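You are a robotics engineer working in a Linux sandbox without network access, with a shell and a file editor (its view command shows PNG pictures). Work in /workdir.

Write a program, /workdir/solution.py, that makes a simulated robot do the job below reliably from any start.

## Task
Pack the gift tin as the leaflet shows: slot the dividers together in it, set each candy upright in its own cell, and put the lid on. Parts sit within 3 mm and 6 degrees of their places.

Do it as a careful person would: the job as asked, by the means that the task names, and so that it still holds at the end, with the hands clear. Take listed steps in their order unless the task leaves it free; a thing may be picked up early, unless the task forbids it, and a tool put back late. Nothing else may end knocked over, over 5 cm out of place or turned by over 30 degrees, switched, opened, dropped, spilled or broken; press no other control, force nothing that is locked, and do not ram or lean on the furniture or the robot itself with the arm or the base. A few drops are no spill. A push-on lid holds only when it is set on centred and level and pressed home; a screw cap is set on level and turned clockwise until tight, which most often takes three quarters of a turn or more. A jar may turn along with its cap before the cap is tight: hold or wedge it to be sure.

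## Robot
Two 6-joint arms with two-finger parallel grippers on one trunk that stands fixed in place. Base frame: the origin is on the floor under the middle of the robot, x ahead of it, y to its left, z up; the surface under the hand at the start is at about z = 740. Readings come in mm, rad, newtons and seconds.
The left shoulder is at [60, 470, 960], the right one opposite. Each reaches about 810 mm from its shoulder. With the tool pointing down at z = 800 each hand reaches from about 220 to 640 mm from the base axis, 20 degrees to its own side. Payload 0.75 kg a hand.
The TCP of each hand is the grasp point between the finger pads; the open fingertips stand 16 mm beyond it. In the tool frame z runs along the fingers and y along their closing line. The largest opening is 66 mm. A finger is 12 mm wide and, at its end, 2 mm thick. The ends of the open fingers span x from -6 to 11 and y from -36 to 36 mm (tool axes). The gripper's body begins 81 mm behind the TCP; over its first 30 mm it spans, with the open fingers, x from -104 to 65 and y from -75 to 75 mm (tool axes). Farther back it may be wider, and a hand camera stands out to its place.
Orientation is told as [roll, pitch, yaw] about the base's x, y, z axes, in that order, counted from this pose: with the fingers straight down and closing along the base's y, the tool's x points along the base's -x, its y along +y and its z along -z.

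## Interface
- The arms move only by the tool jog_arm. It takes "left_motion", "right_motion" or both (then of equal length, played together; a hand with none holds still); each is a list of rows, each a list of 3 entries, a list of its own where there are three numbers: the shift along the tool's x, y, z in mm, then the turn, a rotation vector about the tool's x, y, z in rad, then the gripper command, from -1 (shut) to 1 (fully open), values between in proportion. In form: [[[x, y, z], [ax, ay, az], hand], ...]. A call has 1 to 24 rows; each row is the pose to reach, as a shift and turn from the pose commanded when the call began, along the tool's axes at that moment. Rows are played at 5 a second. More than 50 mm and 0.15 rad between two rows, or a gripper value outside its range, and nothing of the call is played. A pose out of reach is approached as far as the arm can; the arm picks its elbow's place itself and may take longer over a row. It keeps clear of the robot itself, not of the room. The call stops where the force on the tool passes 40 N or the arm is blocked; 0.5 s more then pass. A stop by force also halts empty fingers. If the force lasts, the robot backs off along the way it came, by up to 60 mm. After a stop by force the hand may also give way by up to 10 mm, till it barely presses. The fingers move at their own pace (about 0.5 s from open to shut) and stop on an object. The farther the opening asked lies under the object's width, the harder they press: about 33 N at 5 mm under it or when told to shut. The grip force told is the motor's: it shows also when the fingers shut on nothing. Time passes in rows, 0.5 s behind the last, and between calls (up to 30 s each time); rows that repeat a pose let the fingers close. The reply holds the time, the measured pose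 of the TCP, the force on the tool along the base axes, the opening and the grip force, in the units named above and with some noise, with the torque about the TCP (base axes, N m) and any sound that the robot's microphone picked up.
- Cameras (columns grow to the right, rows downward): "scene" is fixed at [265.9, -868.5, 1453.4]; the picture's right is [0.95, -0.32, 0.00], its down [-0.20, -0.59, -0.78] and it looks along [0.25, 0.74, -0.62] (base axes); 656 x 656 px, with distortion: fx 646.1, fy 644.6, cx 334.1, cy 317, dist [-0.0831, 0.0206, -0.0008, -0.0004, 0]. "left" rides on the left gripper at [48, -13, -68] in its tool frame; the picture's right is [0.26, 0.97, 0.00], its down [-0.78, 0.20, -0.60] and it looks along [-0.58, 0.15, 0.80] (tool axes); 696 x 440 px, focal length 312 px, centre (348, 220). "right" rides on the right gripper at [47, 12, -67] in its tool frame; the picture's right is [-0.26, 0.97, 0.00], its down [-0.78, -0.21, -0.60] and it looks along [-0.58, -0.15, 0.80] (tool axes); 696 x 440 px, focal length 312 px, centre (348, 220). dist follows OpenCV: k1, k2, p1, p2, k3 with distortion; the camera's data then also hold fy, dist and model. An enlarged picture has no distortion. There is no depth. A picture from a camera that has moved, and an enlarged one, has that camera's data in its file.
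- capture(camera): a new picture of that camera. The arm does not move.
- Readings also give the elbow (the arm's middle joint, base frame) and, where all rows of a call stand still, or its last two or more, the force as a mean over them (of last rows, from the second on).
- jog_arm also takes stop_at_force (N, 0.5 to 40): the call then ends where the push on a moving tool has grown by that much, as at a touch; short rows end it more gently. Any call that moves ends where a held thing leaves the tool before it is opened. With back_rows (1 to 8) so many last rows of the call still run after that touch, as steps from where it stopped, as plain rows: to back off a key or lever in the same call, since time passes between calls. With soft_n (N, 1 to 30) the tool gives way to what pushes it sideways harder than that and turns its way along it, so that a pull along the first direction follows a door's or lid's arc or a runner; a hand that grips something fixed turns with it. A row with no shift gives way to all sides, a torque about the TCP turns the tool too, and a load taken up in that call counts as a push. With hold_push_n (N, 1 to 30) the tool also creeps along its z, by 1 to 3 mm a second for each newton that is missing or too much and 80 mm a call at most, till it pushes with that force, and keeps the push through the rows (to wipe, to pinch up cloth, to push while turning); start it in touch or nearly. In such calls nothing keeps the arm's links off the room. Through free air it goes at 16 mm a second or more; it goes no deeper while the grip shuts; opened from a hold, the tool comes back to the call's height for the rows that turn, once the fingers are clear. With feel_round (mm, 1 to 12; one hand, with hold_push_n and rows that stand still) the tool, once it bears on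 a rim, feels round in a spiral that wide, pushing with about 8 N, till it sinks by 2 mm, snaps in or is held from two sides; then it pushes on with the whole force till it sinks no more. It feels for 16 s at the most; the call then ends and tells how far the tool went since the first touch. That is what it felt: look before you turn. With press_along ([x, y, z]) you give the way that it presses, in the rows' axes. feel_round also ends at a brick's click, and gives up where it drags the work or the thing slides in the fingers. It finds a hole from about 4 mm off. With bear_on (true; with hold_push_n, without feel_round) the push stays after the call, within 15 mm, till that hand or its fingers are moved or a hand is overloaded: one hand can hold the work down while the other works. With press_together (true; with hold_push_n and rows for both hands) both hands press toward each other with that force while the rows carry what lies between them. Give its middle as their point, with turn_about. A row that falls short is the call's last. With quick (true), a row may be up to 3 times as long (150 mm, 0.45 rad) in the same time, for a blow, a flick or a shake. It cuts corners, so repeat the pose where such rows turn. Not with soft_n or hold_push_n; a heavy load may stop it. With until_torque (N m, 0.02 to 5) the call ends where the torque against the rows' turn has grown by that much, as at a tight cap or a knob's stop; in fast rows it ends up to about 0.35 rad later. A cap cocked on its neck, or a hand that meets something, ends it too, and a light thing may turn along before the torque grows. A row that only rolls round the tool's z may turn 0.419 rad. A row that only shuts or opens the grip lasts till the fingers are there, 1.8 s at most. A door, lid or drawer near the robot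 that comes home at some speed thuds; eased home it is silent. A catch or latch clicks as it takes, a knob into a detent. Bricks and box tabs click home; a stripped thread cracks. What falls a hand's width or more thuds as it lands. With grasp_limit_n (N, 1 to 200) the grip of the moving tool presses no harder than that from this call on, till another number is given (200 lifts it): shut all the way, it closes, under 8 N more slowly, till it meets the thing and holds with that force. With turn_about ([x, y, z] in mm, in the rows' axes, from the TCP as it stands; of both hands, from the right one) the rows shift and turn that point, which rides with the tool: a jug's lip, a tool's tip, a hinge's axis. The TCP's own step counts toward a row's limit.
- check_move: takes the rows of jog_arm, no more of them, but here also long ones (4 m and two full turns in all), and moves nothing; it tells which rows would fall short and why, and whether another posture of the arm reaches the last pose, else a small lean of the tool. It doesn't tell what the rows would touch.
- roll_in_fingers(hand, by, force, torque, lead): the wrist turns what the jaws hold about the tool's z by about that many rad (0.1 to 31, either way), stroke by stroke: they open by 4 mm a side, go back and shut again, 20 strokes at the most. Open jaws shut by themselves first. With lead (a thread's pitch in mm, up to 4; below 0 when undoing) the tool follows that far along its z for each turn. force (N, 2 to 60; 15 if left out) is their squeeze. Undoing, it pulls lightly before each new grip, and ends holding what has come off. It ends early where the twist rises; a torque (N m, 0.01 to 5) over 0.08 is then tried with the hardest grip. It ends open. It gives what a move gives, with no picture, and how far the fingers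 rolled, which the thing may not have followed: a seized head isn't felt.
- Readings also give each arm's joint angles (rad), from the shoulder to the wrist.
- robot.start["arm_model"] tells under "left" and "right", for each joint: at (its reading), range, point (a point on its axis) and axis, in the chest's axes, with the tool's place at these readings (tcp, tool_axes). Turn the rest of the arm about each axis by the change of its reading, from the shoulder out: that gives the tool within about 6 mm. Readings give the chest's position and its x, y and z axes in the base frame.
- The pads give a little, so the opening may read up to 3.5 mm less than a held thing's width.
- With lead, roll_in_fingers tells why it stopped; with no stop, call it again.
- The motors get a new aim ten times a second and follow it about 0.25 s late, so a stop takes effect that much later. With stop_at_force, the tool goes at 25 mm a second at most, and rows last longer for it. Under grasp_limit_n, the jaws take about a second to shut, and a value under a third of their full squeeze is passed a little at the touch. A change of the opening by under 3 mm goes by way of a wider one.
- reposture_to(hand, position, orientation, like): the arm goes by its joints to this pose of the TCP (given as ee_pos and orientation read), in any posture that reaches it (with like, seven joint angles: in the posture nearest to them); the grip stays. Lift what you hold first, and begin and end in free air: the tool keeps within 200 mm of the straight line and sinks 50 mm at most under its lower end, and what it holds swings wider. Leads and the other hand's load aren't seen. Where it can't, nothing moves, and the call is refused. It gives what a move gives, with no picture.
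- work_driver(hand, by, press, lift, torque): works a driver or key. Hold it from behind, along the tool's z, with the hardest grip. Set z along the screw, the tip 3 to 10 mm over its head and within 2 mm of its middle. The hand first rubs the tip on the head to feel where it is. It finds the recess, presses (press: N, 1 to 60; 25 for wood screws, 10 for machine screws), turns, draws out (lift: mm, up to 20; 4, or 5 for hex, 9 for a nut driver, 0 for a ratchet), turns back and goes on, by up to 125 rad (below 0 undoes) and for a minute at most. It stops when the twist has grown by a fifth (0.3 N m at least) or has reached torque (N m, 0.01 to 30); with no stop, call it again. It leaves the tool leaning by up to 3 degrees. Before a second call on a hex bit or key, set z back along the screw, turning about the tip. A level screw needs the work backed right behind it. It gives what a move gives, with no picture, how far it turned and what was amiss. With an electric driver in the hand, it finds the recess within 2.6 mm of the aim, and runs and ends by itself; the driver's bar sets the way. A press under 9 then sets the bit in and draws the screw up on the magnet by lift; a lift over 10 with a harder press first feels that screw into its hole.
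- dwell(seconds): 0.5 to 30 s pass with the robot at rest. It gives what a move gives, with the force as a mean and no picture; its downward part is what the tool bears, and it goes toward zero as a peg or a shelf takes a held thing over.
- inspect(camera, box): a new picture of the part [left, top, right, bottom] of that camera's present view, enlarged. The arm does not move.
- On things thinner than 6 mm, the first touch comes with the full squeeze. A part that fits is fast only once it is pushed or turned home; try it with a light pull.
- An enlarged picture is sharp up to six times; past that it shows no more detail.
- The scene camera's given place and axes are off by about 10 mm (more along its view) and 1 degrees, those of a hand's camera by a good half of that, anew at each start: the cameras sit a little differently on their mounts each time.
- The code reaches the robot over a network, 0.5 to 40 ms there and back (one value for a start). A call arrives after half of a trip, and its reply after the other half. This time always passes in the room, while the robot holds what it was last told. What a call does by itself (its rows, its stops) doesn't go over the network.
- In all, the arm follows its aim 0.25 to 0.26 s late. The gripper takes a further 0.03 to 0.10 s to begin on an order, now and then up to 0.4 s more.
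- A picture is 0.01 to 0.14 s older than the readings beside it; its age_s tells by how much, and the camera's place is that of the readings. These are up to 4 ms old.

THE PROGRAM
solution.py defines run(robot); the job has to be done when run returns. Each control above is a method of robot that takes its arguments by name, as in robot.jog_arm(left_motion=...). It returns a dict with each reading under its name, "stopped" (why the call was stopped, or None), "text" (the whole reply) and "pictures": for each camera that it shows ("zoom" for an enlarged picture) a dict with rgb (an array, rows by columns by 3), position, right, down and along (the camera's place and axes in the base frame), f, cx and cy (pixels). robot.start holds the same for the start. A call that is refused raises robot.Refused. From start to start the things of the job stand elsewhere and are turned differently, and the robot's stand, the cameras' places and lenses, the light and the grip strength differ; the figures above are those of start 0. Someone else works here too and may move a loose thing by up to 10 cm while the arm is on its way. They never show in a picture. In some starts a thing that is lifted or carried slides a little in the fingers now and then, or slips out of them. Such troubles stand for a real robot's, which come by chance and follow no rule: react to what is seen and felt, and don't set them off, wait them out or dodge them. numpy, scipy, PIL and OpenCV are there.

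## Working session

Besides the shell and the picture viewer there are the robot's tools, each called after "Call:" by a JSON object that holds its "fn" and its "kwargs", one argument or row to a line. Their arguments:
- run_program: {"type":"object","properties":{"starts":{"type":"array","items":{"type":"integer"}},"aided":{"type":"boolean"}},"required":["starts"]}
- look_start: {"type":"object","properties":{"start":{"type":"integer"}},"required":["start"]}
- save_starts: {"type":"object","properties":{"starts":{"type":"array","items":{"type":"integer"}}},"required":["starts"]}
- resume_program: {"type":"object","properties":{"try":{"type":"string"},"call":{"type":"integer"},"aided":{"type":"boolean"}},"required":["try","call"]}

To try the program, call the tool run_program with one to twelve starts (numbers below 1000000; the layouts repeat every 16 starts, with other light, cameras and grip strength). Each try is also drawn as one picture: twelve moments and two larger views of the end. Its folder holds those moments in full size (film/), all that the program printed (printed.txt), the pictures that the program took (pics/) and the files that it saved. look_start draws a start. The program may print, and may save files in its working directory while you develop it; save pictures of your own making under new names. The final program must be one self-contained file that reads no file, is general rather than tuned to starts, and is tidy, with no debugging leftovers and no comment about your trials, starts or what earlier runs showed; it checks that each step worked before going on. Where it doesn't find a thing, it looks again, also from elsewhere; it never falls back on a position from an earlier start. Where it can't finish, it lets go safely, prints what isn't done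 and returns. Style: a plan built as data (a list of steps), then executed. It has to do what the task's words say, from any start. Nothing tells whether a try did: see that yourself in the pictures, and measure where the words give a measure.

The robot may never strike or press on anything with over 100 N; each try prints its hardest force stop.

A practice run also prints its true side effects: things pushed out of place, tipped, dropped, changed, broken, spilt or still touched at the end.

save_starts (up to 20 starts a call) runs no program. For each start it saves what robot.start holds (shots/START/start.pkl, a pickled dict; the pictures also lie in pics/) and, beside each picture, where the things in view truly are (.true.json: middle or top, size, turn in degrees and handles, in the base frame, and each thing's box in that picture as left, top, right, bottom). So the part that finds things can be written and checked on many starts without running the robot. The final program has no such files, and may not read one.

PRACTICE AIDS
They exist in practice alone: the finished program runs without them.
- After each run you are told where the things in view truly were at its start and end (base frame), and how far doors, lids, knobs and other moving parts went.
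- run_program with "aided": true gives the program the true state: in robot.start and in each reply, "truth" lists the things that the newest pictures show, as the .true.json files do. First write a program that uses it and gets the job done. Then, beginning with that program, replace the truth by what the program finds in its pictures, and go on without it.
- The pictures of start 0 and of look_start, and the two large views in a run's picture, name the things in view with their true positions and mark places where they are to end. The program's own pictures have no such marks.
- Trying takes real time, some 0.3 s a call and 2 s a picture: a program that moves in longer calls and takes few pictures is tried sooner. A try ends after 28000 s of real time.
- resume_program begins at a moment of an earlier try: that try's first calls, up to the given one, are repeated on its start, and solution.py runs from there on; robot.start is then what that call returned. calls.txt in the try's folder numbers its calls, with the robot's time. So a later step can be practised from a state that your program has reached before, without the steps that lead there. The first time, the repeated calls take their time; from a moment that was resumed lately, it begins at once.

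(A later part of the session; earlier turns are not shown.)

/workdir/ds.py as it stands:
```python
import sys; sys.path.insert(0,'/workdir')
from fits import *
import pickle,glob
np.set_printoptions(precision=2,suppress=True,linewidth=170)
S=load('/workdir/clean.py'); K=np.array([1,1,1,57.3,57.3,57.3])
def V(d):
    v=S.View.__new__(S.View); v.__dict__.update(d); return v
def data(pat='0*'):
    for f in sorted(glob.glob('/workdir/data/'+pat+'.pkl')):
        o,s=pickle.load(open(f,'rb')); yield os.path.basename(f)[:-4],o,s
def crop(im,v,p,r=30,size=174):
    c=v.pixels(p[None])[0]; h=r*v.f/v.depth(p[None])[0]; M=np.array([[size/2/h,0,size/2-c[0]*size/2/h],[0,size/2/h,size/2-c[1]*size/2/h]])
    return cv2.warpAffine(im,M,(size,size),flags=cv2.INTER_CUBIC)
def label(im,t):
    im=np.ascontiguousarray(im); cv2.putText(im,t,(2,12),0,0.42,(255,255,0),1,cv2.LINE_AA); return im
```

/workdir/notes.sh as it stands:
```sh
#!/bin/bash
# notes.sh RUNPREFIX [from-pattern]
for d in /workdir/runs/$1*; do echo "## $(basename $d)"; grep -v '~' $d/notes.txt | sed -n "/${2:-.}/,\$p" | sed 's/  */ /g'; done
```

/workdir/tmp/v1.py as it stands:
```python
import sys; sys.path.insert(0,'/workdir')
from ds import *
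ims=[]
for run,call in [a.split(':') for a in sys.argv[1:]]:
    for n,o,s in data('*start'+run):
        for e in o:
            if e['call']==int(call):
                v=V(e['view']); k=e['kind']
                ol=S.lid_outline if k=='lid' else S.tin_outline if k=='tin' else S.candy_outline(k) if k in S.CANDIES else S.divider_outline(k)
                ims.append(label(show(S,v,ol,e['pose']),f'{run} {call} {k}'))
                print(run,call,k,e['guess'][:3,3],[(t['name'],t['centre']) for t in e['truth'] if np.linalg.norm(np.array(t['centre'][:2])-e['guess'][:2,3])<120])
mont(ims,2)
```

Call:
{"fn": "run_program", "kwargs": {
  "starts": [33,35,36,37,39,40,41,42,43,44,45,47],
  "aided": true
}}

```text
start 33: the program ran to its end; ended at 1572 s after 1168 calls; force stops 0; side effects: none; picture: runs/033_start33/film.png
truly, at the start (base frame, mm): gift tin middle [548.0, -97.0, 761.0], turned 2.0 degrees; short divider middle [389.0, 190.0, 756.0], turned 1.0 degrees; long divider middle [389.0, 150.0, 756.0], turned 1.0 degrees; short divider middle [390.0, 110.0, 756.0], turned 1.0 degrees; long divider middle [390.0, 70.0, 756.0], turned 1.0 degrees; pecan praline middle [410.0, -527.0, 755.0], turned -57.0 degrees; divinity candy middle [651.0, -259.0, 755.0], turned -4.0 degrees; pecan chocolate middle [305.0, -311.0, 755.0], turned 38.0 degrees; pecan praline middle [300.0, -238.0, 755.0], turned 129.0 degrees; foil truffle middle [587.0, -224.0, 755.0], turned 85.0 degrees; pecan praline middle [344.0, -40.0, 755.0], turned 148.0 degrees; pecan chocolate middle [517.0, -324.0, 759.0], turned -121.0 degrees; divinity candy middle [435.0, -317.0, 759.0], turned 166.0 degrees; pecan praline middle [529.0, -447.0, 759.0], turned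 -48.0 degrees; window lid middle [664.0, 194.0, 759.0], turned 143.0 degrees; divider block middle [390.0, 130.0, 747.0], turned -89.0 degrees
truly, at the end (base frame, mm): gift tin middle [349.0, -44.0, 761.0], turned 2.0 degrees; short divider middle [379.0, -43.0, 753.0], turned 94.0 degrees; long divider middle [347.0, -17.0, 753.0], turned 2.0 degrees; short divider middle [319.0, -45.0, 753.0], turned -87.0 degrees; long divider middle [350.0, -71.0, 753.0], turned 2.0 degrees; pecan praline middle [291.0, -47.0, 758.0], turned 1.0 degrees; divinity candy middle [347.0, 10.0, 758.0], turned 3.0 degrees; pecan chocolate middle [405.0, 11.0, 758.0], turned -178.0 degrees; pecan praline middle [290.0, 6.0, 758.0], turned 2.0 degrees; foil truffle middle [349.0, -44.0, 758.0], turned 176.0 degrees; pecan praline middle [407.0, -42.0, 758.0], turned -178.0 degrees; pecan chocolate middle [292.0, -100.0, 758.0], turned -177.0 degrees; divinity candy middle [351.0, -98.0, 758.0], turned 3.0 degrees; pecan praline middle [409.0, -96.0, 758.0], turned 4.0 degrees; window lid middle [348.0, -44.0, 790.0], turned -178.0 degrees; sign post middle [433.0, 552.0, 788.0], turned -90.0 degrees
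calls 1168 pics 153 cpu 40

start 35: the program ran to its end; ended at 652 s after 395 calls; force stops 0; side effects: none; picture: runs/033_start35/film.png
truly, at the start (base frame, mm): gift tin middle [532.0, 3.0, 761.0], turned 137.0 degrees; short divider middle [390.0, 320.0, 756.0], turned -14.0 degrees; long divider middle [380.0, 281.0, 756.0], turned -14.0 degrees; short divider middle [371.0, 243.0, 756.0], turned -14.0 degrees; long divider middle [361.0, 204.0, 756.0], turned -14.0 degrees; pecan praline middle [352.0, 70.0, 755.0], turned -96.0 degrees; divinity candy middle [646.0, -228.0, 755.0], turned 29.0 degrees; pecan chocolate middle [374.0, -225.0, 759.0], turned -55.0 degrees; pecan praline middle [296.0, -206.0, 755.0], turned 108.0 degrees; foil truffle middle [454.0, -322.0, 759.0], turned 141.0 degrees; pecan praline middle [566.0, -244.0, 759.0], turned 85.0 degrees; pecan chocolate middle [296.0, 21.0, 755.0], turned -3.0 degrees; divinity candy middle [327.0, -93.0, 755.0], turned 164.0 degrees; pecan praline middle [665.0, -342.0, 755.0], turned -45.0 degrees; window lid middle [675.0, 287.0, 759.0], turned 122.0 degrees; candy tray middle [469.0, -304.0, 744.0], turned -90.0 degrees
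truly, at the end (base frame, mm): gift tin middle [532.0, 3.0, 761.0], turned 137.0 degrees; short divider middle [390.0, 320.0, 756.0], turned -14.0 degrees; long divider middle [380.0, 281.0, 756.0], turned -14.0 degrees; short divider middle [371.0, 243.0, 756.0], turned -14.0 degrees; long divider middle [361.0, 204.0, 756.0], turned -14.0 degrees; pecan praline middle [453.0, -239.0, 759.0], turned -121.0 degrees; divinity candy middle [646.0, -228.0, 755.0], turned 29.0 degrees; pecan chocolate middle [374.0, -225.0, 759.0], turned -55.0 degrees; pecan praline middle [296.0, -206.0, 755.0], turned 108.0 degrees; foil truffle middle [454.0, -322.0, 759.0], turned 141.0 degrees; pecan praline middle [566.0, -244.0, 759.0], turned 85.0 degrees; pecan chocolate middle [370.0, -143.0, 755.0], turned 3.0 degrees; divinity candy middle [429.0, -145.0, 755.0], turned 180.0 degrees; pecan praline middle [665.0, -342.0, 755.0], turned -45.0 degrees; window lid middle [675.0, 287.0, 759.0], turned 122.0 degrees; divider block middle [375.0, 262.0, 747.0], turned -104.0 degrees
rts))
    ~~~~~~~~~~~~~~^^^^^^^^^^^^^^^^^^^^^^^^^^^^^^^^^^^^^^^^^^^^^^^^^^^^^^^^^^^
  File "solution.py", line 1707, in carry_out
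    self.pick(transfer)
    ~~~~~~~~~^^^^^^^^^^
  File "solution.py", line 1554, in pick
    self.locate(transfer)
    ~~~~~~~~~~~^^^^^^^^^^
  File "solution.py", line 1546, in locate
    raise Trouble(f'the {part.kind} is not where it was')
<run_path>.Trouble: the tin is not where it was

calls 395 pics 133 cpu 42

start 36: the program ran to its end; ended at 1965 s after 1249 calls; force stops 0; side effects: none; picture: runs/033_start36/film.png
truly, at the start (base frame, mm): gift tin middle [554.0, 30.0, 761.0], turned -177.0 degrees; short divider middle [386.0, 363.0, 756.0], turned 14.0 degrees; long divider middle [396.0, 324.0, 756.0], turned 14.0 degrees; short divider middle [406.0, 285.0, 756.0], turned 14.0 degrees; long divider middle [416.0, 247.0, 756.0], turned 14.0 degrees; pecan praline middle [268.0, 36.0, 755.0], turned -114.0 degrees; divinity candy middle [385.0, -156.0, 759.0], turned 168.0 degrees; pecan chocolate middle [518.0, -383.0, 755.0], turned 81.0 degrees; pecan praline middle [357.0, -304.0, 759.0], turned -11.0 degrees; foil truffle middle [606.0, -116.0, 755.0], turned 112.0 degrees; pecan praline middle [364.0, -30.0, 755.0], turned 149.0 degrees; pecan chocolate middle [524.0, -319.0, 759.0], turned -134.0 degrees; divinity candy middle [481.0, -259.0, 759.0], turned -11.0 degrees; pecan praline middle [370.0, 44.0, 755.0], turned -80.0 degrees; window lid middle [641.0, 313.0, 759.0], turned 172.0 degrees; divider block middle [401.0, 305.0, 747.0], turned -76.0 degrees
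truly, at the end (base frame, mm): gift tin middle [359.0, -3.0, 761.0], turned -177.0 degrees; short divider middle [329.0, -4.0, 753.0], turned -87.0 degrees; long divider middle [361.0, -29.0, 753.0], turned -177.0 degrees; short divider middle [388.0, -1.0, 753.0], turned 93.0 degrees; long divider middle [357.0, 24.0, 753.0], turned 3.0 degrees; pecan praline middle [418.0, 0.0, 758.0], turned 1.0 degrees; divinity candy middle [385.0, -156.0, 759.0], turned 168.0 degrees; pecan chocolate middle [518.0, -383.0, 755.0], turned 81.0 degrees; pecan praline middle [445.0, -145.0, 760.0], turned -43.0 degrees; foil truffle middle [606.0, -116.0, 755.0], turned 112.0 degrees; pecan praline middle [301.0, -8.0, 758.0], turned 4.0 degrees; pecan chocolate middle [524.0, -319.0, 759.0], turned -134.0 degrees; divinity candy middle [481.0, -259.0, 759.0], turned -11.0 degrees; pecan praline middle [298.0, 46.0, 758.0], turned 2.0 degrees; window lid middle [641.0, 313.0, 759.0], turned 172.0 degrees; candy tray middle [425.0, -220.0, 744.0], turned -90.0 degrees
     ~~~~~~~~~~~~~~~~~^^^^^^^^^^^^
  File "solution.py", line 1762, in pack
    self.fill(kind, flat(column * CELL[0], row * CELL[1], TIN_FLOOR, 90 * DEG * (kind == 'short divider')))
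    ~~~~~~~~~^^^^^^^^^^^^^^^^^^^^^^^^^^^^^^^^^^^^^^^^^^^^^^^^^^^^^^^^^^^^^^^^^^^^^^^^^^^^^^^^^^^^^^^^^^^^^^
  File "solution.py", line 1751, in fill
    raise Trouble(f'no {kind} is in sight')
<run_path>.Trouble: no praline is in sight

calls 1249 pics 378 cpu 70

start 37: the program ran to its end; ended at 1550 s after 1022 calls; force stops 0; side effects: none; picture: runs/033_start37/film.png
truly, at the start (base frame, mm): gift tin middle [494.0, 68.0, 761.0], turned -93.0 degrees; short divider middle [395.0, 380.0, 756.0], turned -6.0 degrees; long divider middle [391.0, 340.0, 756.0], turned -6.0 degrees; short divider middle [387.0, 300.0, 756.0], turned -6.0 degrees; long divider middle [383.0, 261.0, 756.0], turned -6.0 degrees; pecan praline middle [555.0, -110.0, 759.0], turned -41.0 degrees; divinity candy middle [621.0, 66.0, 755.0], turned -156.0 degrees; pecan chocolate middle [346.0, 123.0, 755.0], turned -93.0 degrees; pecan praline middle [371.0, 181.0, 755.0], turned -3.0 degrees; foil truffle middle [389.0, -173.0, 755.0], turned -92.0 degrees; pecan praline middle [376.0, -88.0, 755.0], turned 98.0 degrees; pecan chocolate middle [314.0, -121.0, 755.0], turned 41.0 degrees; divinity candy middle [561.0, -202.0, 759.0], turned -167.0 degrees; pecan praline middle [287.0, -3.0, 755.0], turned -138.0 degrees; window lid middle [633.0, 359.0, 759.0], turned -79.0 degrees; candy tray middle [550.0, -200.0, 744.0], turned -94.0 degrees
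truly, at the end (base frame, mm): gift tin middle [343.0, 11.0, 761.0], turned -93.0 degrees; short divider middle [342.0, -19.0, 753.0], turned 177.0 degrees; long divider middle [369.0, 9.0, 753.0], turned 87.0 degrees; short divider middle [345.0, 39.0, 753.0], turned 177.0 degrees; long divider middle [317.0, 12.0, 753.0], turned 87.0 degrees; pecan praline middle [400.0, 65.0, 758.0], turned -93.0 degrees; divinity candy middle [395.0, 9.0, 758.0], turned -92.0 degrees; pecan chocolate middle [293.0, 72.0, 758.0], turned 88.0 degrees; pecan praline middle [346.0, 70.0, 758.0], turned 86.0 degrees; foil truffle middle [343.0, 11.0, 758.0], turned -66.0 degrees; pecan praline middle [287.0, -45.0, 758.0], turned 87.0 degrees; pecan chocolate middle [392.0, -50.0, 758.0], turned -93.0 degrees; divinity candy middle [290.0, 13.0, 758.0], turned -90.0 degrees; pecan praline middle [340.0, -49.0, 758.0], turned 87.0 degrees; window lid middle [343.0, 11.0, 790.0], turned -93.0 degrees; divider block middle [389.0, 320.0, 747.0], turned -96.0 degrees
calls 1022 pics 177 cpu 54

start 39: the program ran to its end; ended at 1661 s after 1171 calls; force stops 0; side effects: none; picture: runs/033_start39/film.png
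truly, at the start (base frame, mm): gift tin middle [561.0, 142.0, 761.0], turned -180.0 degrees; short divider middle [424.0, 405.0, 756.0], turned -20.0 degrees; long divider middle [410.0, 367.0, 756.0], turned -20.0 degrees; short divider middle [397.0, 329.0, 756.0], turned -20.0 degrees; long divider middle [383.0, 292.0, 756.0], turned -20.0 degrees; pecan praline middle [434.0, -324.0, 755.0], turned -172.0 degrees; divinity candy middle [654.0, -320.0, 755.0], turned 134.0 degrees; pecan chocolate middle [386.0, 111.0, 755.0], turned -65.0 degrees; pecan praline middle [535.0, -158.0, 759.0], turned -110.0 degrees; foil truffle middle [316.0, 69.0, 755.0], turned -164.0 degrees; pecan praline middle [314.0, -74.0, 755.0], turned 98.0 degrees; pecan chocolate middle [598.0, 1.0, 755.0], turned 25.0 degrees; divinity candy middle [572.0, -89.0, 759.0], turned 3.0 degrees; pecan praline middle [685.0, -229.0, 755.0], turned -56.0 degrees; window lid middle [734.0, 407.0, 759.0], turned -4.0 degrees; divider block middle [404.0, 348.0, 747.0], turned -110.0 degrees
truly, at the end (base frame, mm): gift tin middle [350.0, 42.0, 761.0], turned -179.0 degrees; short divider middle [321.0, 42.0, 753.0], turned -89.0 degrees; long divider middle [350.0, 16.0, 753.0], turned 1.0 degrees; short divider middle [379.0, 43.0, 753.0], turned 91.0 degrees; long divider middle [349.0, 69.0, 753.0], turned 1.0 degrees; pecan praline middle [292.0, 41.0, 758.0], turned 4.0 degrees; divinity candy middle [349.0, 96.0, 758.0], turned -179.0 degrees; pecan chocolate middle [408.0, 97.0, 758.0], turned -180.0 degrees; pecan praline middle [293.0, 95.0, 758.0], turned 2.0 degrees; foil truffle middle [350.0, 42.0, 758.0], turned 78.0 degrees; pecan praline middle [408.0, 44.0, 758.0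], turned -179.0 degrees; pecan chocolate middle [293.0, -12.0, 758.0], turned 2.0 degrees; divinity candy middle [351.0, -11.0, 758.0], turned 0.0 degrees; pecan praline middle [409.0, -9.0, 758.0], turned -2.0 degrees; window lid middle [349.0, 42.0, 790.0], turned 1.0 degrees; divider block middle [404.0, 349.0, 747.0], turned -110.0 degrees
calls 1171 pics 187 cpu 52

start 40: the program ran to its end; ended at 1368 s after 952 calls; force stops 0; side effects: none; picture: runs/033_start40/film.png
truly, at the start (base frame, mm): gift tin middle [512.0, 24.0, 761.0], turned 178.0 degrees; short divider middle [380.0, 344.0, 756.0], turned 17.0 degrees; long divider middle [392.0, 305.0, 756.0], turned 17.0 degrees; short divider middle [403.0, 267.0, 756.0], turned 17.0 degrees; long divider middle [415.0, 229.0, 756.0], turned 17.0 degrees; pecan praline middle [661.0, -226.0, 755.0], turned 167.0 degrees; divinity candy middle [295.0, -381.0, 755.0], turned -134.0 degrees; pecan chocolate middle [293.0, 73.0, 755.0], turned 152.0 degrees; pecan praline middle [363.0, 58.0, 755.0], turned -62.0 degrees; foil truffle middle [539.0, -178.0, 759.0], turned -97.0 degrees; pecan praline middle [345.0, -98.0, 755.0], turned -136.0 degrees; pecan chocolate middle [290.0, -250.0, 755.0], turned -160.0 degrees; divinity candy middle [669.0, -330.0, 755.0], turned -73.0 degrees; pecan praline middle [599.0, -414.0, 755.0], turned -173.0 degrees; window lid middle [631.0, 304.0, 759.0], turned -102.0 degrees; candy tray middle [475.0, -270.0, 744.0], turned -90.0 degrees
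truly, at the end (base frame, mm): gift tin middle [356.0, -8.0, 761.0], turned 178.0 degrees; short divider middle [385.0, -8.0, 753.0], turned 88.0 degrees; long divider middle [356.0, 19.0, 753.0], turned 178.0 degrees; short divider middle [326.0, -7.0, 753.0], turned -92.0 degrees; long divider middle [355.0, -34.0, 753.0], turned 178.0 degrees; pecan praline middle [299.0, 49.0, 758.0], turned -2.0 degrees; divinity candy middle [355.0, -61.0, 758.0], turned -1.0 degrees; pecan chocolate middle [297.0, -59.0, 758.0], turned 179.0 degrees; pecan praline middle [415.0, -11.0, 758.0], turned 179.0 degrees; foil truffle middle [357.0, -6.0, 758.0], turned -8.0 degrees; pecan praline middle [298.0, -7.0, 758.0], turned 178.0 degrees; pecan chocolate middle [417.0, 45.0, 758.0], turned -1.0 degrees; divinity candy middle [358.0, 46.0, 758.0], turned -2.0 degrees; pecan praline middle [414.0, -63.0, 758.0], turned 178.0 degrees; window lid middle [357.0, -7.0, 790.0], turned 178.0 degrees; blue flavor card middle [431.0, 588.0, 766.0], turned -90.0 degrees
calls 952 pics 147 cpu 39

start 41: the program ran to its end; ended at 1395 s after 946 calls; force stops 0; side effects: none; picture: runs/033_start41/film.png
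truly, at the start (base frame, mm): gift tin middle [478.0, -34.0, 761.0], turned -15.0 degrees; short divider middle [401.0, 264.0, 756.0], turned -6.0 degrees; long divider middle [396.0, 224.0, 756.0], turned -6.0 degrees; short divider middle [392.0, 185.0, 756.0], turned -6.0 degrees; long divider middle [388.0, 145.0, 756.0], turned -6.0 degrees; pecan praline middle [295.0, -105.0, 755.0], turned -149.0 degrees; divinity candy middle [311.0, 48.0, 755.0], turned 87.0 degrees; pecan chocolate middle [376.0, -227.0, 759.0], turned 126.0 degrees; pecan praline middle [415.0, -301.0, 759.0], turned 59.0 degrees; foil truffle middle [610.0, -256.0, 755.0], turned 159.0 degrees; pecan praline middle [656.0, -330.0, 755.0], turned -85.0 degrees; pecan chocolate middle [643.0, 44.0, 755.0], turned -66.0 degrees; divinity candy middle [504.0, -342.0, 759.0], turned -29.0 degrees; pecan praline middle [342.0, -352.0, 759.0], turned -52.0 degrees; window lid middle [627.0, 244.0, 759.0], turned 170.0 degrees; divider block middle [394.0, 204.0, 747.0], turned -96.0 degrees
truly, at the end (base frame, mm): gift tin middle [370.0, -11.0, 761.0], turned -17.0 degrees; short divider middle [401.0, 264.0, 756.0], turned -6.0 degrees; long divider middle [394.0, 233.0, 755.0], turned -6.0 degrees; short divider middle [392.0, 185.0, 756.0], turned -6.0 degrees; long divider middle [363.0, -37.0, 753.0], turned 163.0 degrees; pecan praline middle [295.0, -105.0, 755.0], turned -149.0 degrees; divinity candy middle [488.0, -265.0, 759.0], turned 0.0 degrees; pecan chocolate middle [376.0, -227.0, 759.0], turned 126.0 degrees; pecan praline middle [415.0, -301.0, 759.0], turned 59.0 degrees; foil truffle middle [610.0, -256.0, 755.0], turned 159.0 degrees; pecan praline middle [656.0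, -330.0, 755.0], turned -85.0 degrees; pecan chocolate middle [643.0, 44.0, 755.0], turned -66.0 degrees; divinity candy middle [504.0, -342.0, 759.0], turned -29.0 degrees; pecan praline middle [342.0, -352.0, 759.0], turned -52.0 degrees; window lid middle [627.0, 244.0, 759.0], turned 170.0 degrees; divider block middle [394.0, 205.0, 747.0], turned -96.0 degrees
ne 1756, in fill
    self.carry_out(transfer)
    ~~~~~~~~~~~~~~^^^^^^^^^^
  File "solution.py", line 1707, in carry_out
    self.pick(transfer)
    ~~~~~~~~~^^^^^^^^^^
  File "solution.py", line 1554, in pick
    self.locate(transfer)
    ~~~~~~~~~~~^^^^^^^^^^
  File "solution.py", line 1546, in locate
    raise Trouble(f'the {part.kind} is not where it was')
<run_path>.Trouble: the long divider is not where it was

calls 946 pics 158 cpu 47

start 42: the program ran to its end; ended at 1306 s after 919 calls; force stops 0; side effects: none; picture: runs/033_start42/film.png
truly, at the start (base frame, mm): gift tin middle [594.0, 73.0, 761.0], turned -168.0 degrees; short divider middle [420.0, 399.0, 756.0], turned -5.0 degrees; long divider middle [417.0, 359.0, 756.0], turned -5.0 degrees; short divider middle [413.0, 319.0, 756.0], turned -5.0 degrees; long divider middle [410.0, 279.0, 756.0], turned -5.0 degrees; pecan praline middle [341.0, -247.0, 755.0], turned -172.0 degrees; divinity candy middle [538.0, -368.0, 755.0], turned -53.0 degrees; pecan chocolate middle [437.0, 43.0, 755.0], turned 165.0 degrees; pecan praline middle [651.0, -352.0, 755.0], turned -138.0 degrees; foil truffle middle [635.0, -93.0, 755.0], turned 101.0 degrees; pecan praline middle [284.0, -276.0, 755.0], turned -152.0 degrees; pecan chocolate middle [432.0, -277.0, 759.0], turned -96.0 degrees; divinity candy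 middle [466.0, -143.0, 759.0], turned -126.0 degrees; pecan praline middle [400.0, 135.0, 755.0], turned -40.0 degrees; window lid middle [734.0, 319.0, 759.0], turned -114.0 degrees; divider block middle [415.0, 339.0, 747.0], turned -95.0 degrees
truly, at the end (base frame, mm): gift tin middle [352.0, 1.0, 761.0], turned -176.0 degrees; short divider middle [323.0, -1.0, 753.0], turned -87.0 degrees; long divider middle [354.0, -26.0, 753.0], turned -176.0 degrees; short divider middle [382.0, 3.0, 753.0], turned 94.0 degrees; long divider middle [351.0, 28.0, 753.0], turned 4.0 degrees; pecan praline middle [293.0, -4.0, 758.0], turned -176.0 degrees; divinity candy middle [349.0, 54.0, 758.0], turned 4.0 degrees; pecan chocolate middle [296.0, -57.0, 758.0], turned -176.0 degrees; pecan praline middle [413.0, -50.0, 758.0], turned -178.0 degrees; foil truffle middle [351.0, 0.0, 758.0], turned -132.0 degrees; pecan praline middle [410.0, 3.0, 758.0], turned 4.0 degrees; pecan chocolate middle [406.0, 57.0, 758.0], turned 3.0 degrees; divinity candy middle [355.0, -52.0, 758.0], turned -177.0 degrees; pecan praline middle [292.0, 51.0, 758.0], turned -176.0 degrees; window lid middle [352.0, 1.0, 790.0], turned -176.0 degrees; blue flavor card middle [431.0, 638.0, 766.0], turned -90.0 degrees
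calls 919 pics 171 cpu 41

start 43: the program ran to its end; ended at 1360 s after 910 calls; force stops 0; side effects: none; picture: runs/033_start43/film.png
truly, at the start (base frame, mm): gift tin middle [511.0, 110.0, 761.0], turned -169.0 degrees; short divider middle [377.0, 378.0, 756.0], turned -10.0 degrees; long divider middle [371.0, 339.0, 756.0], turned -10.0 degrees; short divider middle [364.0, 299.0, 756.0], turned -10.0 degrees; long divider middle [357.0, 260.0, 756.0], turned -10.0 degrees; pecan praline middle [574.0, -178.0, 759.0], turned -106.0 degrees; divinity candy middle [475.0, -31.0, 755.0], turned -109.0 degrees; pecan chocolate middle [613.0, -329.0, 755.0], turned -26.0 degrees; pecan praline middle [364.0, 125.0, 755.0], turned -112.0 degrees; foil truffle middle [377.0, -240.0, 759.0], turned 131.0 degrees; pecan praline middle [406.0, -105.0, 759.0], turned -171.0 degrees; pecan chocolate middle [293.0, 39.0, 755.0], turned -132.0 degrees; divinity candy middle [541.0, -71.0, 759.0], turned -78.0 degrees; pecan praline middle [302.0, -218.0, 755.0], turned -44.0 degrees; window lid middle [643.0, 397.0, 759.0], turned -78.0 degrees; candy tray middle [475.0, -170.0, 744.0], turned -90.0 degrees
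truly, at the end (base frame, mm): gift tin middle [342.0, 48.0, 761.0], turned -178.0 degrees; short divider middle [312.0, 47.0, 753.0], turned 94.0 degrees; long divider middle [344.0, 21.0, 753.0], turned 2.0 degrees; short divider middle [372.0, 50.0, 753.0], turned 93.0 degrees; long divider middle [340.0, 75.0, 753.0], turned 2.0 degrees; pecan praline middle [403.0, -3.0, 758.0], turned -178.0 degrees; divinity candy middle [340.0, 101.0, 758.0], turned 3.0 degrees; pecan chocolate middle [287.0, -8.0, 758.0], turned -178.0 degrees; pecan praline middle [283.0, 46.0, 758.0], turned 2.0 degrees; foil truffle middle [343.0, 48.0, 758.0], turned 133.0 degrees; pecan praline middle [281.0, 99.0, 758.0], turned 5.0 degrees; pecan chocolate middle [398.0, 104.0, 758.0], turned 6.0 degrees; divinity candy middle [345.0, -3.0, 758.0], turned 2.0 degrees; pecan praline middle [400.0, 51.0, 758.0], turned -178.0 degrees; window lid middle [343.0, 49.0, 790.0], turned -178.0 degrees; divider block middle [367.0, 319.0, 747.0], turned -100.0 degrees
calls 910 pics 146 cpu 38

start 44: the program ran to its end; ended at 1348 s after 968 calls; force stops 0; side effects: none; picture: runs/033_start44/film.png
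truly, at the start (base frame, mm): gift tin middle [547.0, 132.0, 761.0], turned -86.0 degrees; short divider middle [418.0, 416.0, 756.0], turned -11.0 degrees; long divider middle [410.0, 377.0, 756.0], turned -11.0 degrees; short divider middle [403.0, 337.0, 756.0], turned -11.0 degrees; long divider middle [395.0, 298.0, 756.0], turned -11.0 degrees; pecan praline middle [297.0, -177.0, 755.0], turned 169.0 degrees; divinity candy middle [321.0, -98.0, 755.0], turned 2.0 degrees; pecan chocolate middle [352.0, 66.0, 755.0], turned 50.0 degrees; pecan praline middle [551.0, -8.0, 755.0], turned 16.0 degrees; foil truffle middle [658.0, -251.0, 755.0], turned -148.0 degrees; pecan praline middle [314.0, -31.0, 755.0], turned -95.0 degrees; pecan chocolate middle [416.0, 81.0, 755.0], turned 165.0 degrees; divinity candy middle [316.0, -308.0, 755.0], turned 141.0 degrees; pecan praline middle [442.0, -142.0, 759.0], turned -130.0 degrees; window lid middle [689.0, 352.0, 759.0], turned 91.0 degrees; candy tray middle [475.0, -170.0, 744.0], turned -90.0 degrees
truly, at the end (base frame, mm): gift tin middle [344.0, 49.0, 761.0], turned -86.0 degrees; short divider middle [346.0, 19.0, 753.0], turned -176.0 degrees; long divider middle [370.0, 51.0, 753.0], turned 94.0 degrees; short divider middle [342.0, 78.0, 753.0], turned -176.0 degrees; long divider middle [317.0, 47.0, 753.0], turned 94.0 degrees; pecan praline middle [340.0, 108.0, 758.0], turned 94.0 degrees; divinity candy middle [289.0, 45.0, 758.0], turned -86.0 degrees; pecan chocolate middle [286.0, 104.0, 758.0], turned -87.0 degrees; pecan praline middle [394.0, 110.0, 758.0], turned 93.0 degrees; foil truffle middle [343.0, 50.0, 758.0], turned -65.0 degrees; pecan praline middle [347.0, -9.0,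 758.0], turned 94.0 degrees; pecan chocolate middle [400.0, -5.0, 758.0], turned 95.0 degrees; divinity candy middle [396.0, 52.0, 758.0], turned -86.0 degrees; pecan praline middle [294.0, -11.0, 758.0], turned 95.0 degrees; window lid middle [343.0, 50.0, 790.0], turned 94.0 degrees; divider block middle [406.0, 357.0, 747.0], turned -101.0 degrees
calls 968 pics 158 cpu 40

start 45: the program ran to its end; ended at 1263 s after 879 calls; force stops 0; side effects: none; picture: runs/033_start45/film.png
truly, at the start (base frame, mm): gift tin middle [415.0, 40.0, 761.0], turned -136.0 degrees; short divider middle [390.0, 330.0, 756.0], turned -2.0 degrees; long divider middle [389.0, 290.0, 756.0], turned -2.0 degrees; short divider middle [387.0, 250.0, 756.0], turned -2.0 degrees; long divider middle [386.0, 210.0, 756.0], turned -2.0 degrees; pecan praline middle [292.0, -255.0, 755.0], turned -29.0 degrees; divinity candy middle [657.0, -193.0, 755.0], turned 66.0 degrees; pecan chocolate middle [621.0, -79.0, 755.0], turned 102.0 degrees; pecan praline middle [479.0, -423.0, 755.0], turned 32.0 degrees; foil truffle middle [655.0, -296.0, 755.0], turned 57.0 degrees; pecan praline middle [296.0, -123.0, 755.0], turned -41.0 degrees; pecan chocolate middle [541.0, -197.0, 759.0], turned 71.0 degrees; divinity candy middle [386.0, -428.0, 755.0], turned 48.0 degrees; pecan praline middle [660.0, -359.0, 755.0], turned -72.0 degrees; window lid middle [655.0, 314.0, 759.0], turned 59.0 degrees; candy tray middle [477.0, -260.0, 744.0], turned -91.0 degrees
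truly, at the end (base frame, mm): gift tin middle [355.0, 5.0, 761.0], turned -106.0 degrees; short divider middle [348.0, -24.0, 753.0], turned -15.0 degrees; long divider middle [381.0, -2.0, 753.0], turned 74.0 degrees; short divider middle [363.0, 33.0, 753.0], turned 164.0 degrees; long divider middle [330.0, 12.0, 753.0], turned 74.0 degrees; pecan praline middle [372.0, 61.0, 758.0], turned -106.0 degrees; divinity candy middle [407.0, -9.0, 758.0], turned 74.0 degrees; pecan chocolate middle [390.0, -65.0, 758.0], turned 75.0 degrees; pecan praline middle [288.0, -36.0, 758.0], turned 73.0 degrees; foil truffle middle [355.0, 5.0, 758.0], turned -167.0 degrees; pecan praline middle [339.0, -51.0, 758.0], turned 75.0 degrees; pecan chocolate middle [320.0, 76.0, 758.0], turned -105.0 degrees; divinity candy middle [303.0, 20.0, 758.0], turned -105.0 degrees; pecan praline middle [424.0, 48.0, 758.0], turned -105.0 degrees; window lid middle [355.0, 5.0, 790.0], turned 74.0 degrees; blue flavor card middle [431.0, 588.0, 766.0], turned -90.0 degrees
calls 879 pics 142 cpu 36

start 47: the program ran to its end; ended at 1653 s after 1174 calls; force stops 0; side effects: none; picture: runs/033_start47/film.png
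truly, at the start (base frame, mm): gift tin middle [487.0, 121.0, 761.0], turned 0.0 degrees; short divider middle [374.0, 432.0, 756.0], turned -9.0 degrees; long divider middle [367.0, 393.0, 756.0], turned -9.0 degrees; short divider middle [361.0, 353.0, 756.0], turned -9.0 degrees; long divider middle [354.0, 314.0, 756.0], turned -9.0 degrees; pecan praline middle [295.0, -174.0, 755.0], turned -59.0 degrees; divinity candy middle [622.0, -196.0, 755.0], turned 90.0 degrees; pecan chocolate middle [522.0, -105.0, 759.0], turned 136.0 degrees; pecan praline middle [610.0, -325.0, 755.0], turned 44.0 degrees; foil truffle middle [287.0, -13.0, 755.0], turned 42.0 degrees; pecan praline middle [372.0, -322.0, 755.0], turned -162.0 degrees; pecan chocolate middle [305.0, 109.0, 755.0], turned -177.0 degrees; divinity candy middle [637.0, 119.0, 755.0], turned 69.0 degrees; pecan praline middle [627.0, 49.0, 755.0], turned -21.0 degrees; window lid middle [647.0, 397.0, 759.0], turned -9.0 degrees; divider block middle [364.0, 373.0, 747.0], turned -99.0 degrees
truly, at the end (base frame, mm): gift tin middle [340.0, 40.0, 761.0], turned -1.0 degrees; short divider middle [311.0, 41.0, 753.0], turned 89.0 degrees; long divider middle [340.0, 14.0, 753.0], turned -1.0 degrees; short divider middle [370.0, 40.0, 753.0], turned 89.0 degrees; long divider middle [341.0, 67.0, 753.0], turned -1.0 degrees; pecan praline middle [282.0, 43.0, 758.0], turned 178.0 degrees; divinity candy middle [341.0, 94.0, 758.0], turned 179.0 degrees; pecan chocolate middle [400.0, 93.0, 758.0], turned 180.0 degrees; pecan praline middle [284.0, 94.0, 758.0], turned 177.0 degrees; foil truffle middle [341.0, 41.0, 758.0], turned -49.0 degrees; pecan praline middle [400.0, 39.0, 758.0],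 turned -2.0 degrees; pecan chocolate middle [280.0, -10.0, 758.0], turned -180.0 degrees; divinity candy middle [339.0, -13.0, 758.0], turned 180.0 degrees; pecan praline middle [399.0, -14.0, 758.0], turned -2.0 degrees; window lid middle [340.0, 41.0, 790.0], turned 179.0 degrees; divider block middle [364.0, 373.0, 747.0], turned -99.0 degrees
calls 1174 pics 171 cpu 47
```

```bash
cd /workdir; for d in runs/033_*; do echo "$(basename $d): transfers $(grep -c transfer $d/notes.txt)"; grep -v '~' $d/notes.txt | grep -B1 -E 'TROUBLE' | sed 's/  */ /g' | cut -c1-150 | grep -v '^--' | head -24; done; python place.py 033
```

```text
033_start33: transfers 18
[230] touch ends 1.8 -0.3 along 0.0 z 8.7 F 7.0
[230] TROUBLE the divider does not go in
[284] touch ends -1.5 -0.9 along 0.2 z 19.3 F 6.2
[284] TROUBLE the divider does not go in
[319] touch ends 0.6 2.6 along -1.2 z 19.2 F 6.1
[319] TROUBLE the divider does not go in
[373] touch ends 0.7 -0.4 along -0.4 z 15.8 F 5.9
[373] TROUBLE the divider does not go in
[408] touch ends 0.5 0.2 along 3.9 z 18.9 F 10.7
[408] TROUBLE the divider does not go in
033_start35: transfers 7
[179] fit tin 14 0.19 [-2.27 0. -0.06 0. -0.05 -0.1 ]
[179] TROUBLE! the tin is not where it was
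[251] fit tin 13 0.18 [-2.44 0. -0.06 0. -0.06 -0.07]
[251] TROUBLE! the tin is not where it was
[323] fit tin 11 0.14 [-2.29 0.05 -0.09 0. -0.05 -0.05]
[323] TROUBLE! the tin is not where it was
[395] fit tin 13 0.18 [-2.17 0. -0.05 0. -0.05 -0.05]
[395] TROUBLE! the tin is not where it was
033_start36: transfers 12
[606] gripped praline 32.3 [ 0.01 1.5 1.46 -0.08 0.21 0.39] [-0.67 -0.85 -0.01]
[608] TROUBLE the right arm stopped: stopped in row 12 (right hand): the held thing left the tool; the commanded pose is now the measured one
[608] TROUBLE! the right arm stopped: stopped in row 12 (right hand): the held thing left the tool; the commanded pose is now the measured one
[822] stock choc[ 525 -322] choc[ 518 -386] divi[ 482 -261] divi[ 384 -159] MISCOUNT
[822] TROUBLE! no praline is in sight
[1036] stock choc[ 525 -322] divi[ 482 -261] choc[ 519 -386] truf[ 607 -120] divi[ 385 -159] MISCOUNT
[1036] TROUBLE! no praline is in sight
[1249] stock choc[ 526 -321] divi[ 482 -261] choc[ 519 -386] truf[ 606 -119] divi[ 385 -158] MISCOUNT
[1249] TROUBLE! no praline is in sight
033_start37: transfers 21
[126] fit praline 16 0.27 [ 1.96 14.35 -0. 0. -0. 26.06]
[126] TROUBLE! the praline is not where it was
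033_start39: transfers 25
[629] fit chocolate 0 0.0 [-10.63 4.92 0. 0. 0. 14.92]
[629] TROUBLE! the chocolate is not where it was
033_start40: transfers 20
033_start41: transfers 7
[280] touch ends 0.5 0.3 along 0.3 z 23.4 F 8.1
[280] TROUBLE the divider does not go in
[329] touch ends 0.2 0.6 along 1.3 z 23.1 F 6.2
[329] TROUBLE the divider does not go in
[363] touch ends 4.5 3.6 along -0.6 z 23.2 F 7.8
[363] TROUBLE the divider does not go in
[411] touch ends -0.7 -1.4 along -0.9 z 23.7 F 7.5
[411] TROUBLE the divider does not go in
[437] touch ends 0.1 0.7 along 3.7 z 23.4 F 8.7
[437] TROUBLE the divider does not go in
[485] touch ends 0.5 0.7 along -3.7 z 23.9 F 6.8
[485] TROUBLE the divider does not go in
[512] touch ends 3.4 4.0 along -0.4 z 23.5 F 7.5
[512] TROUBLE the divider does not go in
[566] touch ends -2.4 -2.3 along 1.9 z 23.3 F 5.6
[566] TROUBLE the divider does not go in
[595] touch ends 0.7 1.7 along -1.3 z 23.2 F 10.6
[595] TROUBLE the divider does not go in
[641] touch ends 1.5 1.6 along -0.2 z 23.5 F 8.1
[641] TROUBLE the divider does not go in
[672] touch ends 2.4 1.8 along 1.8 z 23.3 F 8.5
[672] TROUBLE the divider does not go in
[722] touch ends 1.2 0.3 along 0.0 z 23.2 F 11.4
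[722] TROUBLE the divider does not go in
033_start42: transfers 18
[406] fit praline 0 0.0 [-11.54 2. 0. 0. 0. 29.85]
[406] TROUBLE! the praline is not where it was
033_start43: transfers 18
033_start44: transfers 20
[897] TRUE wind[0 0](0.0 0.0 z50 y0 t0)
[897] TROUBLE the lid rests on the rim
[920] TRUE wind[0 0](-1.0 0.1 z50 y0 t0)
[920] TROUBLE the lid rests on the rim
033_start45: transfers 17
033_start47: transfers 26
100 true err: rms 1.63 pct [1.  1.6 2.5 3.1 6.4] put rms 0.72 trim steps [ 2 15 19 11 10  7 36]
33 739 r pral (1.0, 0.0) lean 0 q3 1.53 true [ 0.4 -1.1 -9. ] sits [ 0.   0.5 -9.2] put [-0.7  0.1  2.6  2.3] held [-1.2  0.7] hov [-0.1  0.   0. ]
37 876 r truf (0.0, 0.0) lean 0 q3 1.05 true [-3.   0.8 27. ] sits [-2.2 -2.   0.3] put [-2.7 -1.7  1.7  0.1] held [-1.4 -0.6] hov [0.1 0.7 0.2]
39 429 r pral (-1.0, 1.0) lean -20 q3 0.87 true [ 1.6 -1.3  2. ] sits [-1.8  1.1  1.5] put [-0.8  1.1  3.2 -1. ] held [-1.   0.3] hov [-0.5  0.3 -1.4]
39 838 r divi (0.0, 1.0) lean -20 q3 0.95 true [-2.1 -1.3  3. ] sits [-1.8 -1.3  2.8] put [-1.7 -0.6  3.1  0.3] held [0.3 0.3] hov [-0.2 -0.5 -0.4]
40 684 r choc (-1.0, -1.0) lean -20 q3 1.03 true [-2.4  1.3 -1. ] sits [-1.7  1.4 -0.2] put [ 0.2 -0.3  3.  -0.1] held [-0.2 -0.1] hov [ 1.4 -0.2 -1.3]
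43 421 r pral (-1.0, 1.0) lean -20 q3 0.87 true [ 4.4  0.6 -2. ] sits [-4.3 -1.1 -1.9] put [-0.1  0.5  2.8 -2.1] held [-0.1  0. ] hov [-0.4  0.6 -0.8]
43 746 r divi (0.0, -1.0) lean -20 q3 1.49 true [1.2 2.3 0. ] sits [ 0.4  1.8 -0.3] put [ 0.4  0.7  2.8 -1.2] held [ 0.2 -0.3] hov [-0.9  0.   0.3]
44 468 r pral (-1.0, 0.0) lean 0 q3 1.13 true [ 3.6 -0.1  0. ] sits [-3.6  0.1 -0.2] put [ 0.3  0.2  1.7 -1.6] held [-0.7 -0.1] hov [-0.  -0.6  0.4]
47 571 l pral (1.0, -1.0) lean -20 q3 1.3 true [2.2 3.4 1. ] sits [3.2 3.6 0.8] put [ 0.4 -0.5  2.  -1.1] held [0.1 0. ] hov [-0.7  0.1 -0.1]
47 699 r choc (-1.0, -1.0) lean -10 q3 1.09 true [-0.5  2.3  1. ] sits [-0.5  1.7  1.5] put [-0.3  0.1  2.8 -2. ] held [0.1 0. ] hov [0.3 0.3 0.9]
47 806 r divi (0.0, -1.0) lean 0 q3 1.2 true [-1.1  2.3 -1. ] sits [ 1.6 -2.5 -1.1] put [-0.   0.5  1.3  0.1] held [0.1 0.1] hov [0.2 0.  0.1]
47 847 r divi (0.0, -1.0) lean 0 q3 1.2 true [0.8 6.3 0. ] sits [ 0.1  5.6 -0.2] put [ 0.1 -0.4  1.3 -1.1] held [-0.1 -0.3] hov [0. 0. 0.]
47 883 r divi (0.0, -1.0) lean 0 q3 1.19 true [0.8 5.3 2. ] sits [-0.3 -4.5  1.3] put [-0.2  0.3  1.1 -0.9] held [0.1 0. ] hov [0. 0. 0.]
47 1047 r pral (-1.0, 0.0) lean -20 q3 1.25 true [ 1.6  2.  -1. ] sits [-0.6 -1.5 -1.1] put [-0.2 -0.8  1.3 -0.2] held [ 0.1 -0.2] hov [0. 0. 0.]
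```

```bash
cd /workdir; (python tmp/collect.py /workdir/tmp/sol033.py 033 0 & python tmp/collect.py /workdir/tmp/sol033.py 033 1; wait)
```

```text
033_start33 105 1 1168 1169
033_start35 7 4 395 396
033_start37 101 2 1022 1023
033_start36 90 10 1249 1250
033_start40 99 1 952 953
033_start39 111 2 1171 1172
033_start42 95 2 919 920
033_start41 23 4 946 947
033_start44 110 1 968 969
033_start43 98 1 910 911
033_start47 123 1 1174 1175
033_start45 94 1 879 880
```

```bash
cd /workdir; python tmp/v1.py 35:179 37:126 | cut -c1-400; ./notes.sh 033_start41 '== pack long' | cut -c1-170 | head -75; ./notes.sh 033_start44 '== close' | cut -c1-170 | head -40
```

```text
35 179 tin [531.38   8.85 740.  ] [('gift tin', [532.0, 3.0, 761.0])]
37 126 praline [285.01 -13.16 740.  ] [('pecan chocolate', [314.0, -121.0, 755.0]), ('pecan praline', [287.0, -3.0, 755.0])]
## 033_start41
[181] == pack long divider 0 0.5
[181] transfer left long divider [392.29 151.3 ] -> [365.78 -26.99] lean -15 [-1.06 0.91 1.11 0.12 0.96 2.21]
[185] fit long divider 81 0.92 [-4.14 0.51 0. -0. 0. -0.4 ]
[194] gripped long divider 1.0 [1.58 0.88 1.35 0.02 0.23 0.47] [-0.11 0.11 0.07]
[199] fit tin 168 0.89 [ 1.11 -0.67 0.4 0.42 0.53 -0.27]
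[205] rim ends 0.8 1.7 along 0.4 z 58.1 F 0.7
[212] inside ends 0.8 -0.3 along -0.6 z 37.3 F -0.3
[218] gate ends -0.6 0.2 along -0.4 z 24.5 F 0.2
[218] trimmed ends -0.6 0.2 along -0.4 z 24.5 F 0.2
[221] caught ends -0.3 0.6 along -0.3 z 19.8 F 2.5
[222] wiggled ends -0.3 -0.2 along 1.0 z 16.7 F -0.1
[227] touch ends -1.0 -0.1 along 1.4 z 4.1 F 5.3
[230] home ends -0.2 0.7 along 0.3 z 4.0 F 8.0
[231] fit tin 38 1.0 [-0. -0.2 -0.02 -0.01 0.07 -0.23]
[231] seen ends 0.3 0.5 along 0.2 z 4.6 F 8.0
[231] put long divider [ 0.22 0.4 1.63 0.77 -0.17 -0.05] 8.0
[236] fit tin 423 0.97 [1.38 0.91 0.83 0.51 0.53 0.11]
[236] fit long divider 74 0.84 [-0.22 0.07 -0. -0.01 0.07 0.05]
[236] TRUE long[0 1](-0.7 1.2 z13 y0 t0)
[236] sits long divider [-0. 0.48 -0. 0. 0. -0.01]
[236] == pack long divider 0 -0.5
[236] transfer left long divider [405.19 230.66] -> [377.51 25.09] lean 0 [-0.92 0.89 1.11 -0.12 1.13 2.47]
[240] fit long divider 80 0.91 [ 2.39 0.56 0.22 0. -0. -0.33]
[249] gripped long divider 0.6 [0.72 0.67 0.56 0.26 0.22 0.18] [0.02 0.1 0.1 ]
[253] fit tin 160 0.94 [ 2.17 -0.87 0.62 0.52 0.31 -0.31]
[259] rim ends 0.4 1.3 along -0.4 z 58.1 F 0.8
[270] inside ends -0.8 -1.1 along -0.9 z 35.1 F 1.3
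[275] gate ends 0.2 0.1 along -1.3 z 27.9 F 3.2
[275] trimmed ends 0.2 0.1 along -1.3 z 27.9 F 3.2
[276] caught ends 0.6 0.5 along -1.1 z 26.7 F 2.9
[277] wiggled ends 1.5 0.5 along -0.3 z 26.2 F 2.5
[280] touch ends 0.5 0.3 along 0.3 z 23.4 F 8.1
[280] TROUBLE the divider does not go in
[288] rim ends 0.7 0.4 along -0.3 z 57.7 F 1.2
[297] levelled ends 33.1 -31.7 along -0.6 z 22.7 F 12.0
[300] fit tin 164 0.95 [-0.45 -0.07 0.89 0.61 0.28 -0.18]
[306] rim ends 1.4 1.6 along -0.4 z 58.2 F -0.4
[314] inside ends -1.1 -0.5 along 1.3 z 34.6 F -0.7
[318] gate ends -1.7 -0.9 along 2.0 z 25.8 F -0.5
[323] trimmed ends -0.5 -0.8 along 3.6 z 24.7 F -2.4
[325] caught ends -0.4 -0.7 along 3.5 z 24.3 F 3.2
[326] wiggled ends 0.6 0.3 along 2.4 z 23.8 F 1.7
[329] touch ends 0.2 0.6 along 1.3 z 23.1 F 6.2
[329] TROUBLE the divider does not go in
[332] fit tin 160 0.91 [-1.27 0.46 0.7 0.63 0.39 -0.26]
[339] rim ends 2.3 2.8 along -0.5 z 57.2 F -0.4
[346] inside ends 2.5 2.5 along 0.5 z 36.5 F 0.0
[350] gate ends 0.3 0.6 along 1.3 z 25.5 F -0.9
[357] trimmed ends 2.7 2.1 along 1.9 z 23.7 F -1.0
[360] caught ends 3.5 3.0 along 0.7 z 23.4 F 3.4
[361] wiggled ends 4.4 3.0 along -0.1 z 23.3 F 4.5
[363] touch ends 4.5 3.6 along -0.6 z 23.2 F 7.8
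[363] TROUBLE the divider does not go in
[371] rim ends 0.8 0.6 along 0.0 z 56.4 F 0.9
[379] levelled ends 33.5 -31.0 along -1.0 z 22.6 F 11.6
[382] fit tin 161 0.94 [-1.56 1.01 0.68 0.73 0.29 0.02]
[389] rim ends -1.3 -0.4 along 0.6 z 56.1 F 0.0
[396] inside ends -1.2 -1.7 along 0.5 z 37.1 F -1.2
[402] gate ends -0.6 -0.4 along -1.3 z 23.9 F 3.7
[408] trimmed ends -1.2 -1.3 along -0.7 z 23.8 F 3.7
[409] caught ends -1.2 -1.3 along -0.7 z 23.8 F 3.6
[410] wiggled ends -0.5 -1.5 along -0.9 z 23.7 F 6.8
[411] touch ends -0.7 -1.4 along -0.9 z 23.7 F 7.5
[411] TROUBLE the divider does not go in
[414] fit tin 159 0.89 [ 0.64 -0.06 0.52 0.66 0.28 0.06]
[420] rim ends 0.1 1.2 along 3.7 z 57.5 F -0.9
[427] inside ends 0.6 -0.0 along 4.1 z 36.5 F -1.0
[432] gate ends 0.3 0.2 along 3.9 z 25.6 F 0.5
[432] trimmed ends 0.3 0.2 along 3.9 z 25.6 F 0.5
[434] caught ends 0.3 0.3 along 3.8 z 23.7 F 3.0
[435] wiggled ends -0.1 0.6 along 3.9 z 23.5 F 2.3
[437] touch ends 0.1 0.7 along 3.7 z 23.4 F 8.7
[437] TROUBLE the divider does not go in
[444] rim ends 0.5 1.1 along -0.3 z 57.7 F 0.9
## 033_start44
[859] == close
[859] transfer left lid [686. 348.] -> [339.96 45.79] lean 25 [-1.15 0.61 1.61 0.63 0.75 -1.35]
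[863] fit lid 228 0.94 [ 0.37 -3.73 1.13 0.29 -0.17 -1.05]
[873] gripped lid 24.9 [ 0.98 -0.36 -0.04 -0.12 0.19 -0.26] [ 1.43 -1.26 2.39]
[875] fit held 83 0.86 [ 0.18 -0.32 1.65 -0.36 -0.07 -0.06]
[878] fit tin 141 0.93 [-0.22 0.48 -0.04 0.28 -0.15 0.33]
[880] fit held 46 0.44 [ 0.91 0.44 -3.95 1.79 -1.07 -0.73]
[881] fit tin 67 0.91 [ 0.64 0.14 0.39 0.09 -0.04 -0.03]
[881] hover [ 0.64 0.14 0.43 -0.19 0.11 -0.03]
[889] lid trimmed [ 0.4 0.16 16.17 -0.23 -0.36 -0.16] 3.0
[889] TRUE wind[0 0](0.1 1.0 z59 y1 t1)
[894] lid touch [-0.84 -0.89 7.1 -0.46 0.11 0.21] 8.0
[894] TRUE wind[0 0](-0.9 1.1 z50 y0 t0)
[896] lid wiggled [-1.22 -1.09 6.9 -0.57 0.37 0.67] 7.7
[896] TRUE wind[0 0](0.0 0.0 z50 y0 t0)
[897] fit held 38 0.38 [-0.97 -0.14 -2.25 0.53 1.53 -0.41]
[897] lid seen [-1.22 -1.09 6.9 -0.57 0.37 0.67] 7.7
[897] TRUE wind[0 0](0.0 0.0 z50 y0 t0)
[897] TROUBLE the lid rests on the rim
[899] fit held 37 0.37 [-1.15 0. -2.39 0.41 1.39 -0.36]
[901] fit tin 147 0.94 [-0.18 0.83 -0.22 0.35 -0.18 0.36]
[903] fit held 37 0.37 [-1.15 0. -2.39 0.42 1.39 -0.35]
[904] fit tin 69 0.92 [ 0.56 0.17 0.35 0.11 -0.04 -0.09]
[904] hover [ 0.56 0.17 0.56 -0.25 0.14 -0.09]
[911] lid trimmed [-0.23 0.09 15.32 -0.19 -0.09 0.01] 0.0
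[911] TRUE wind[0 0](0.1 1.0 z58 y0 t1)
[917] lid touch [-0.54 -0.77 6.73 -0.24 -0.17 0.2 ] 6.6
[917] TRUE wind[0 0](0.0 0.0 z50 y0 t0)
[919] lid wiggled [-1.21 -1.25 6.84 -0.44 0.23 0.44] 10.4
[919] TRUE wind[0 0](-1.0 0.1 z50 y0 t0)
[920] fit held 38 0.38 [-0.98 -0.13 -2.29 0.5 1.59 -0.39]
[920] lid seen [-1.21 -1.25 6.84 -0.44 0.23 0.44] 10.4
[920] TRUE wind[0 0](-1.0 0.1 z50 y0 t0)
[920] TROUBLE the lid rests on the rim
[922] fit held 51 0.49 [-0.69 0.47 -3.79 1.57 0.76 1.08]
[924] fit tin 129 0.98 [-0.17 0.37 0.11 0.31 -0.16 -0.09]
[926] fit held 67 0.64 [-0.21 1.31 -4.71 0.82 0.39 0.13]
[927] fit tin 38 0.83 [ 0.59 0.04 0.22 0.04 -0.01 -0.05]
[927] hover [ 0.59 0.04 0.11 -0.26 0.15 -0.05]
```

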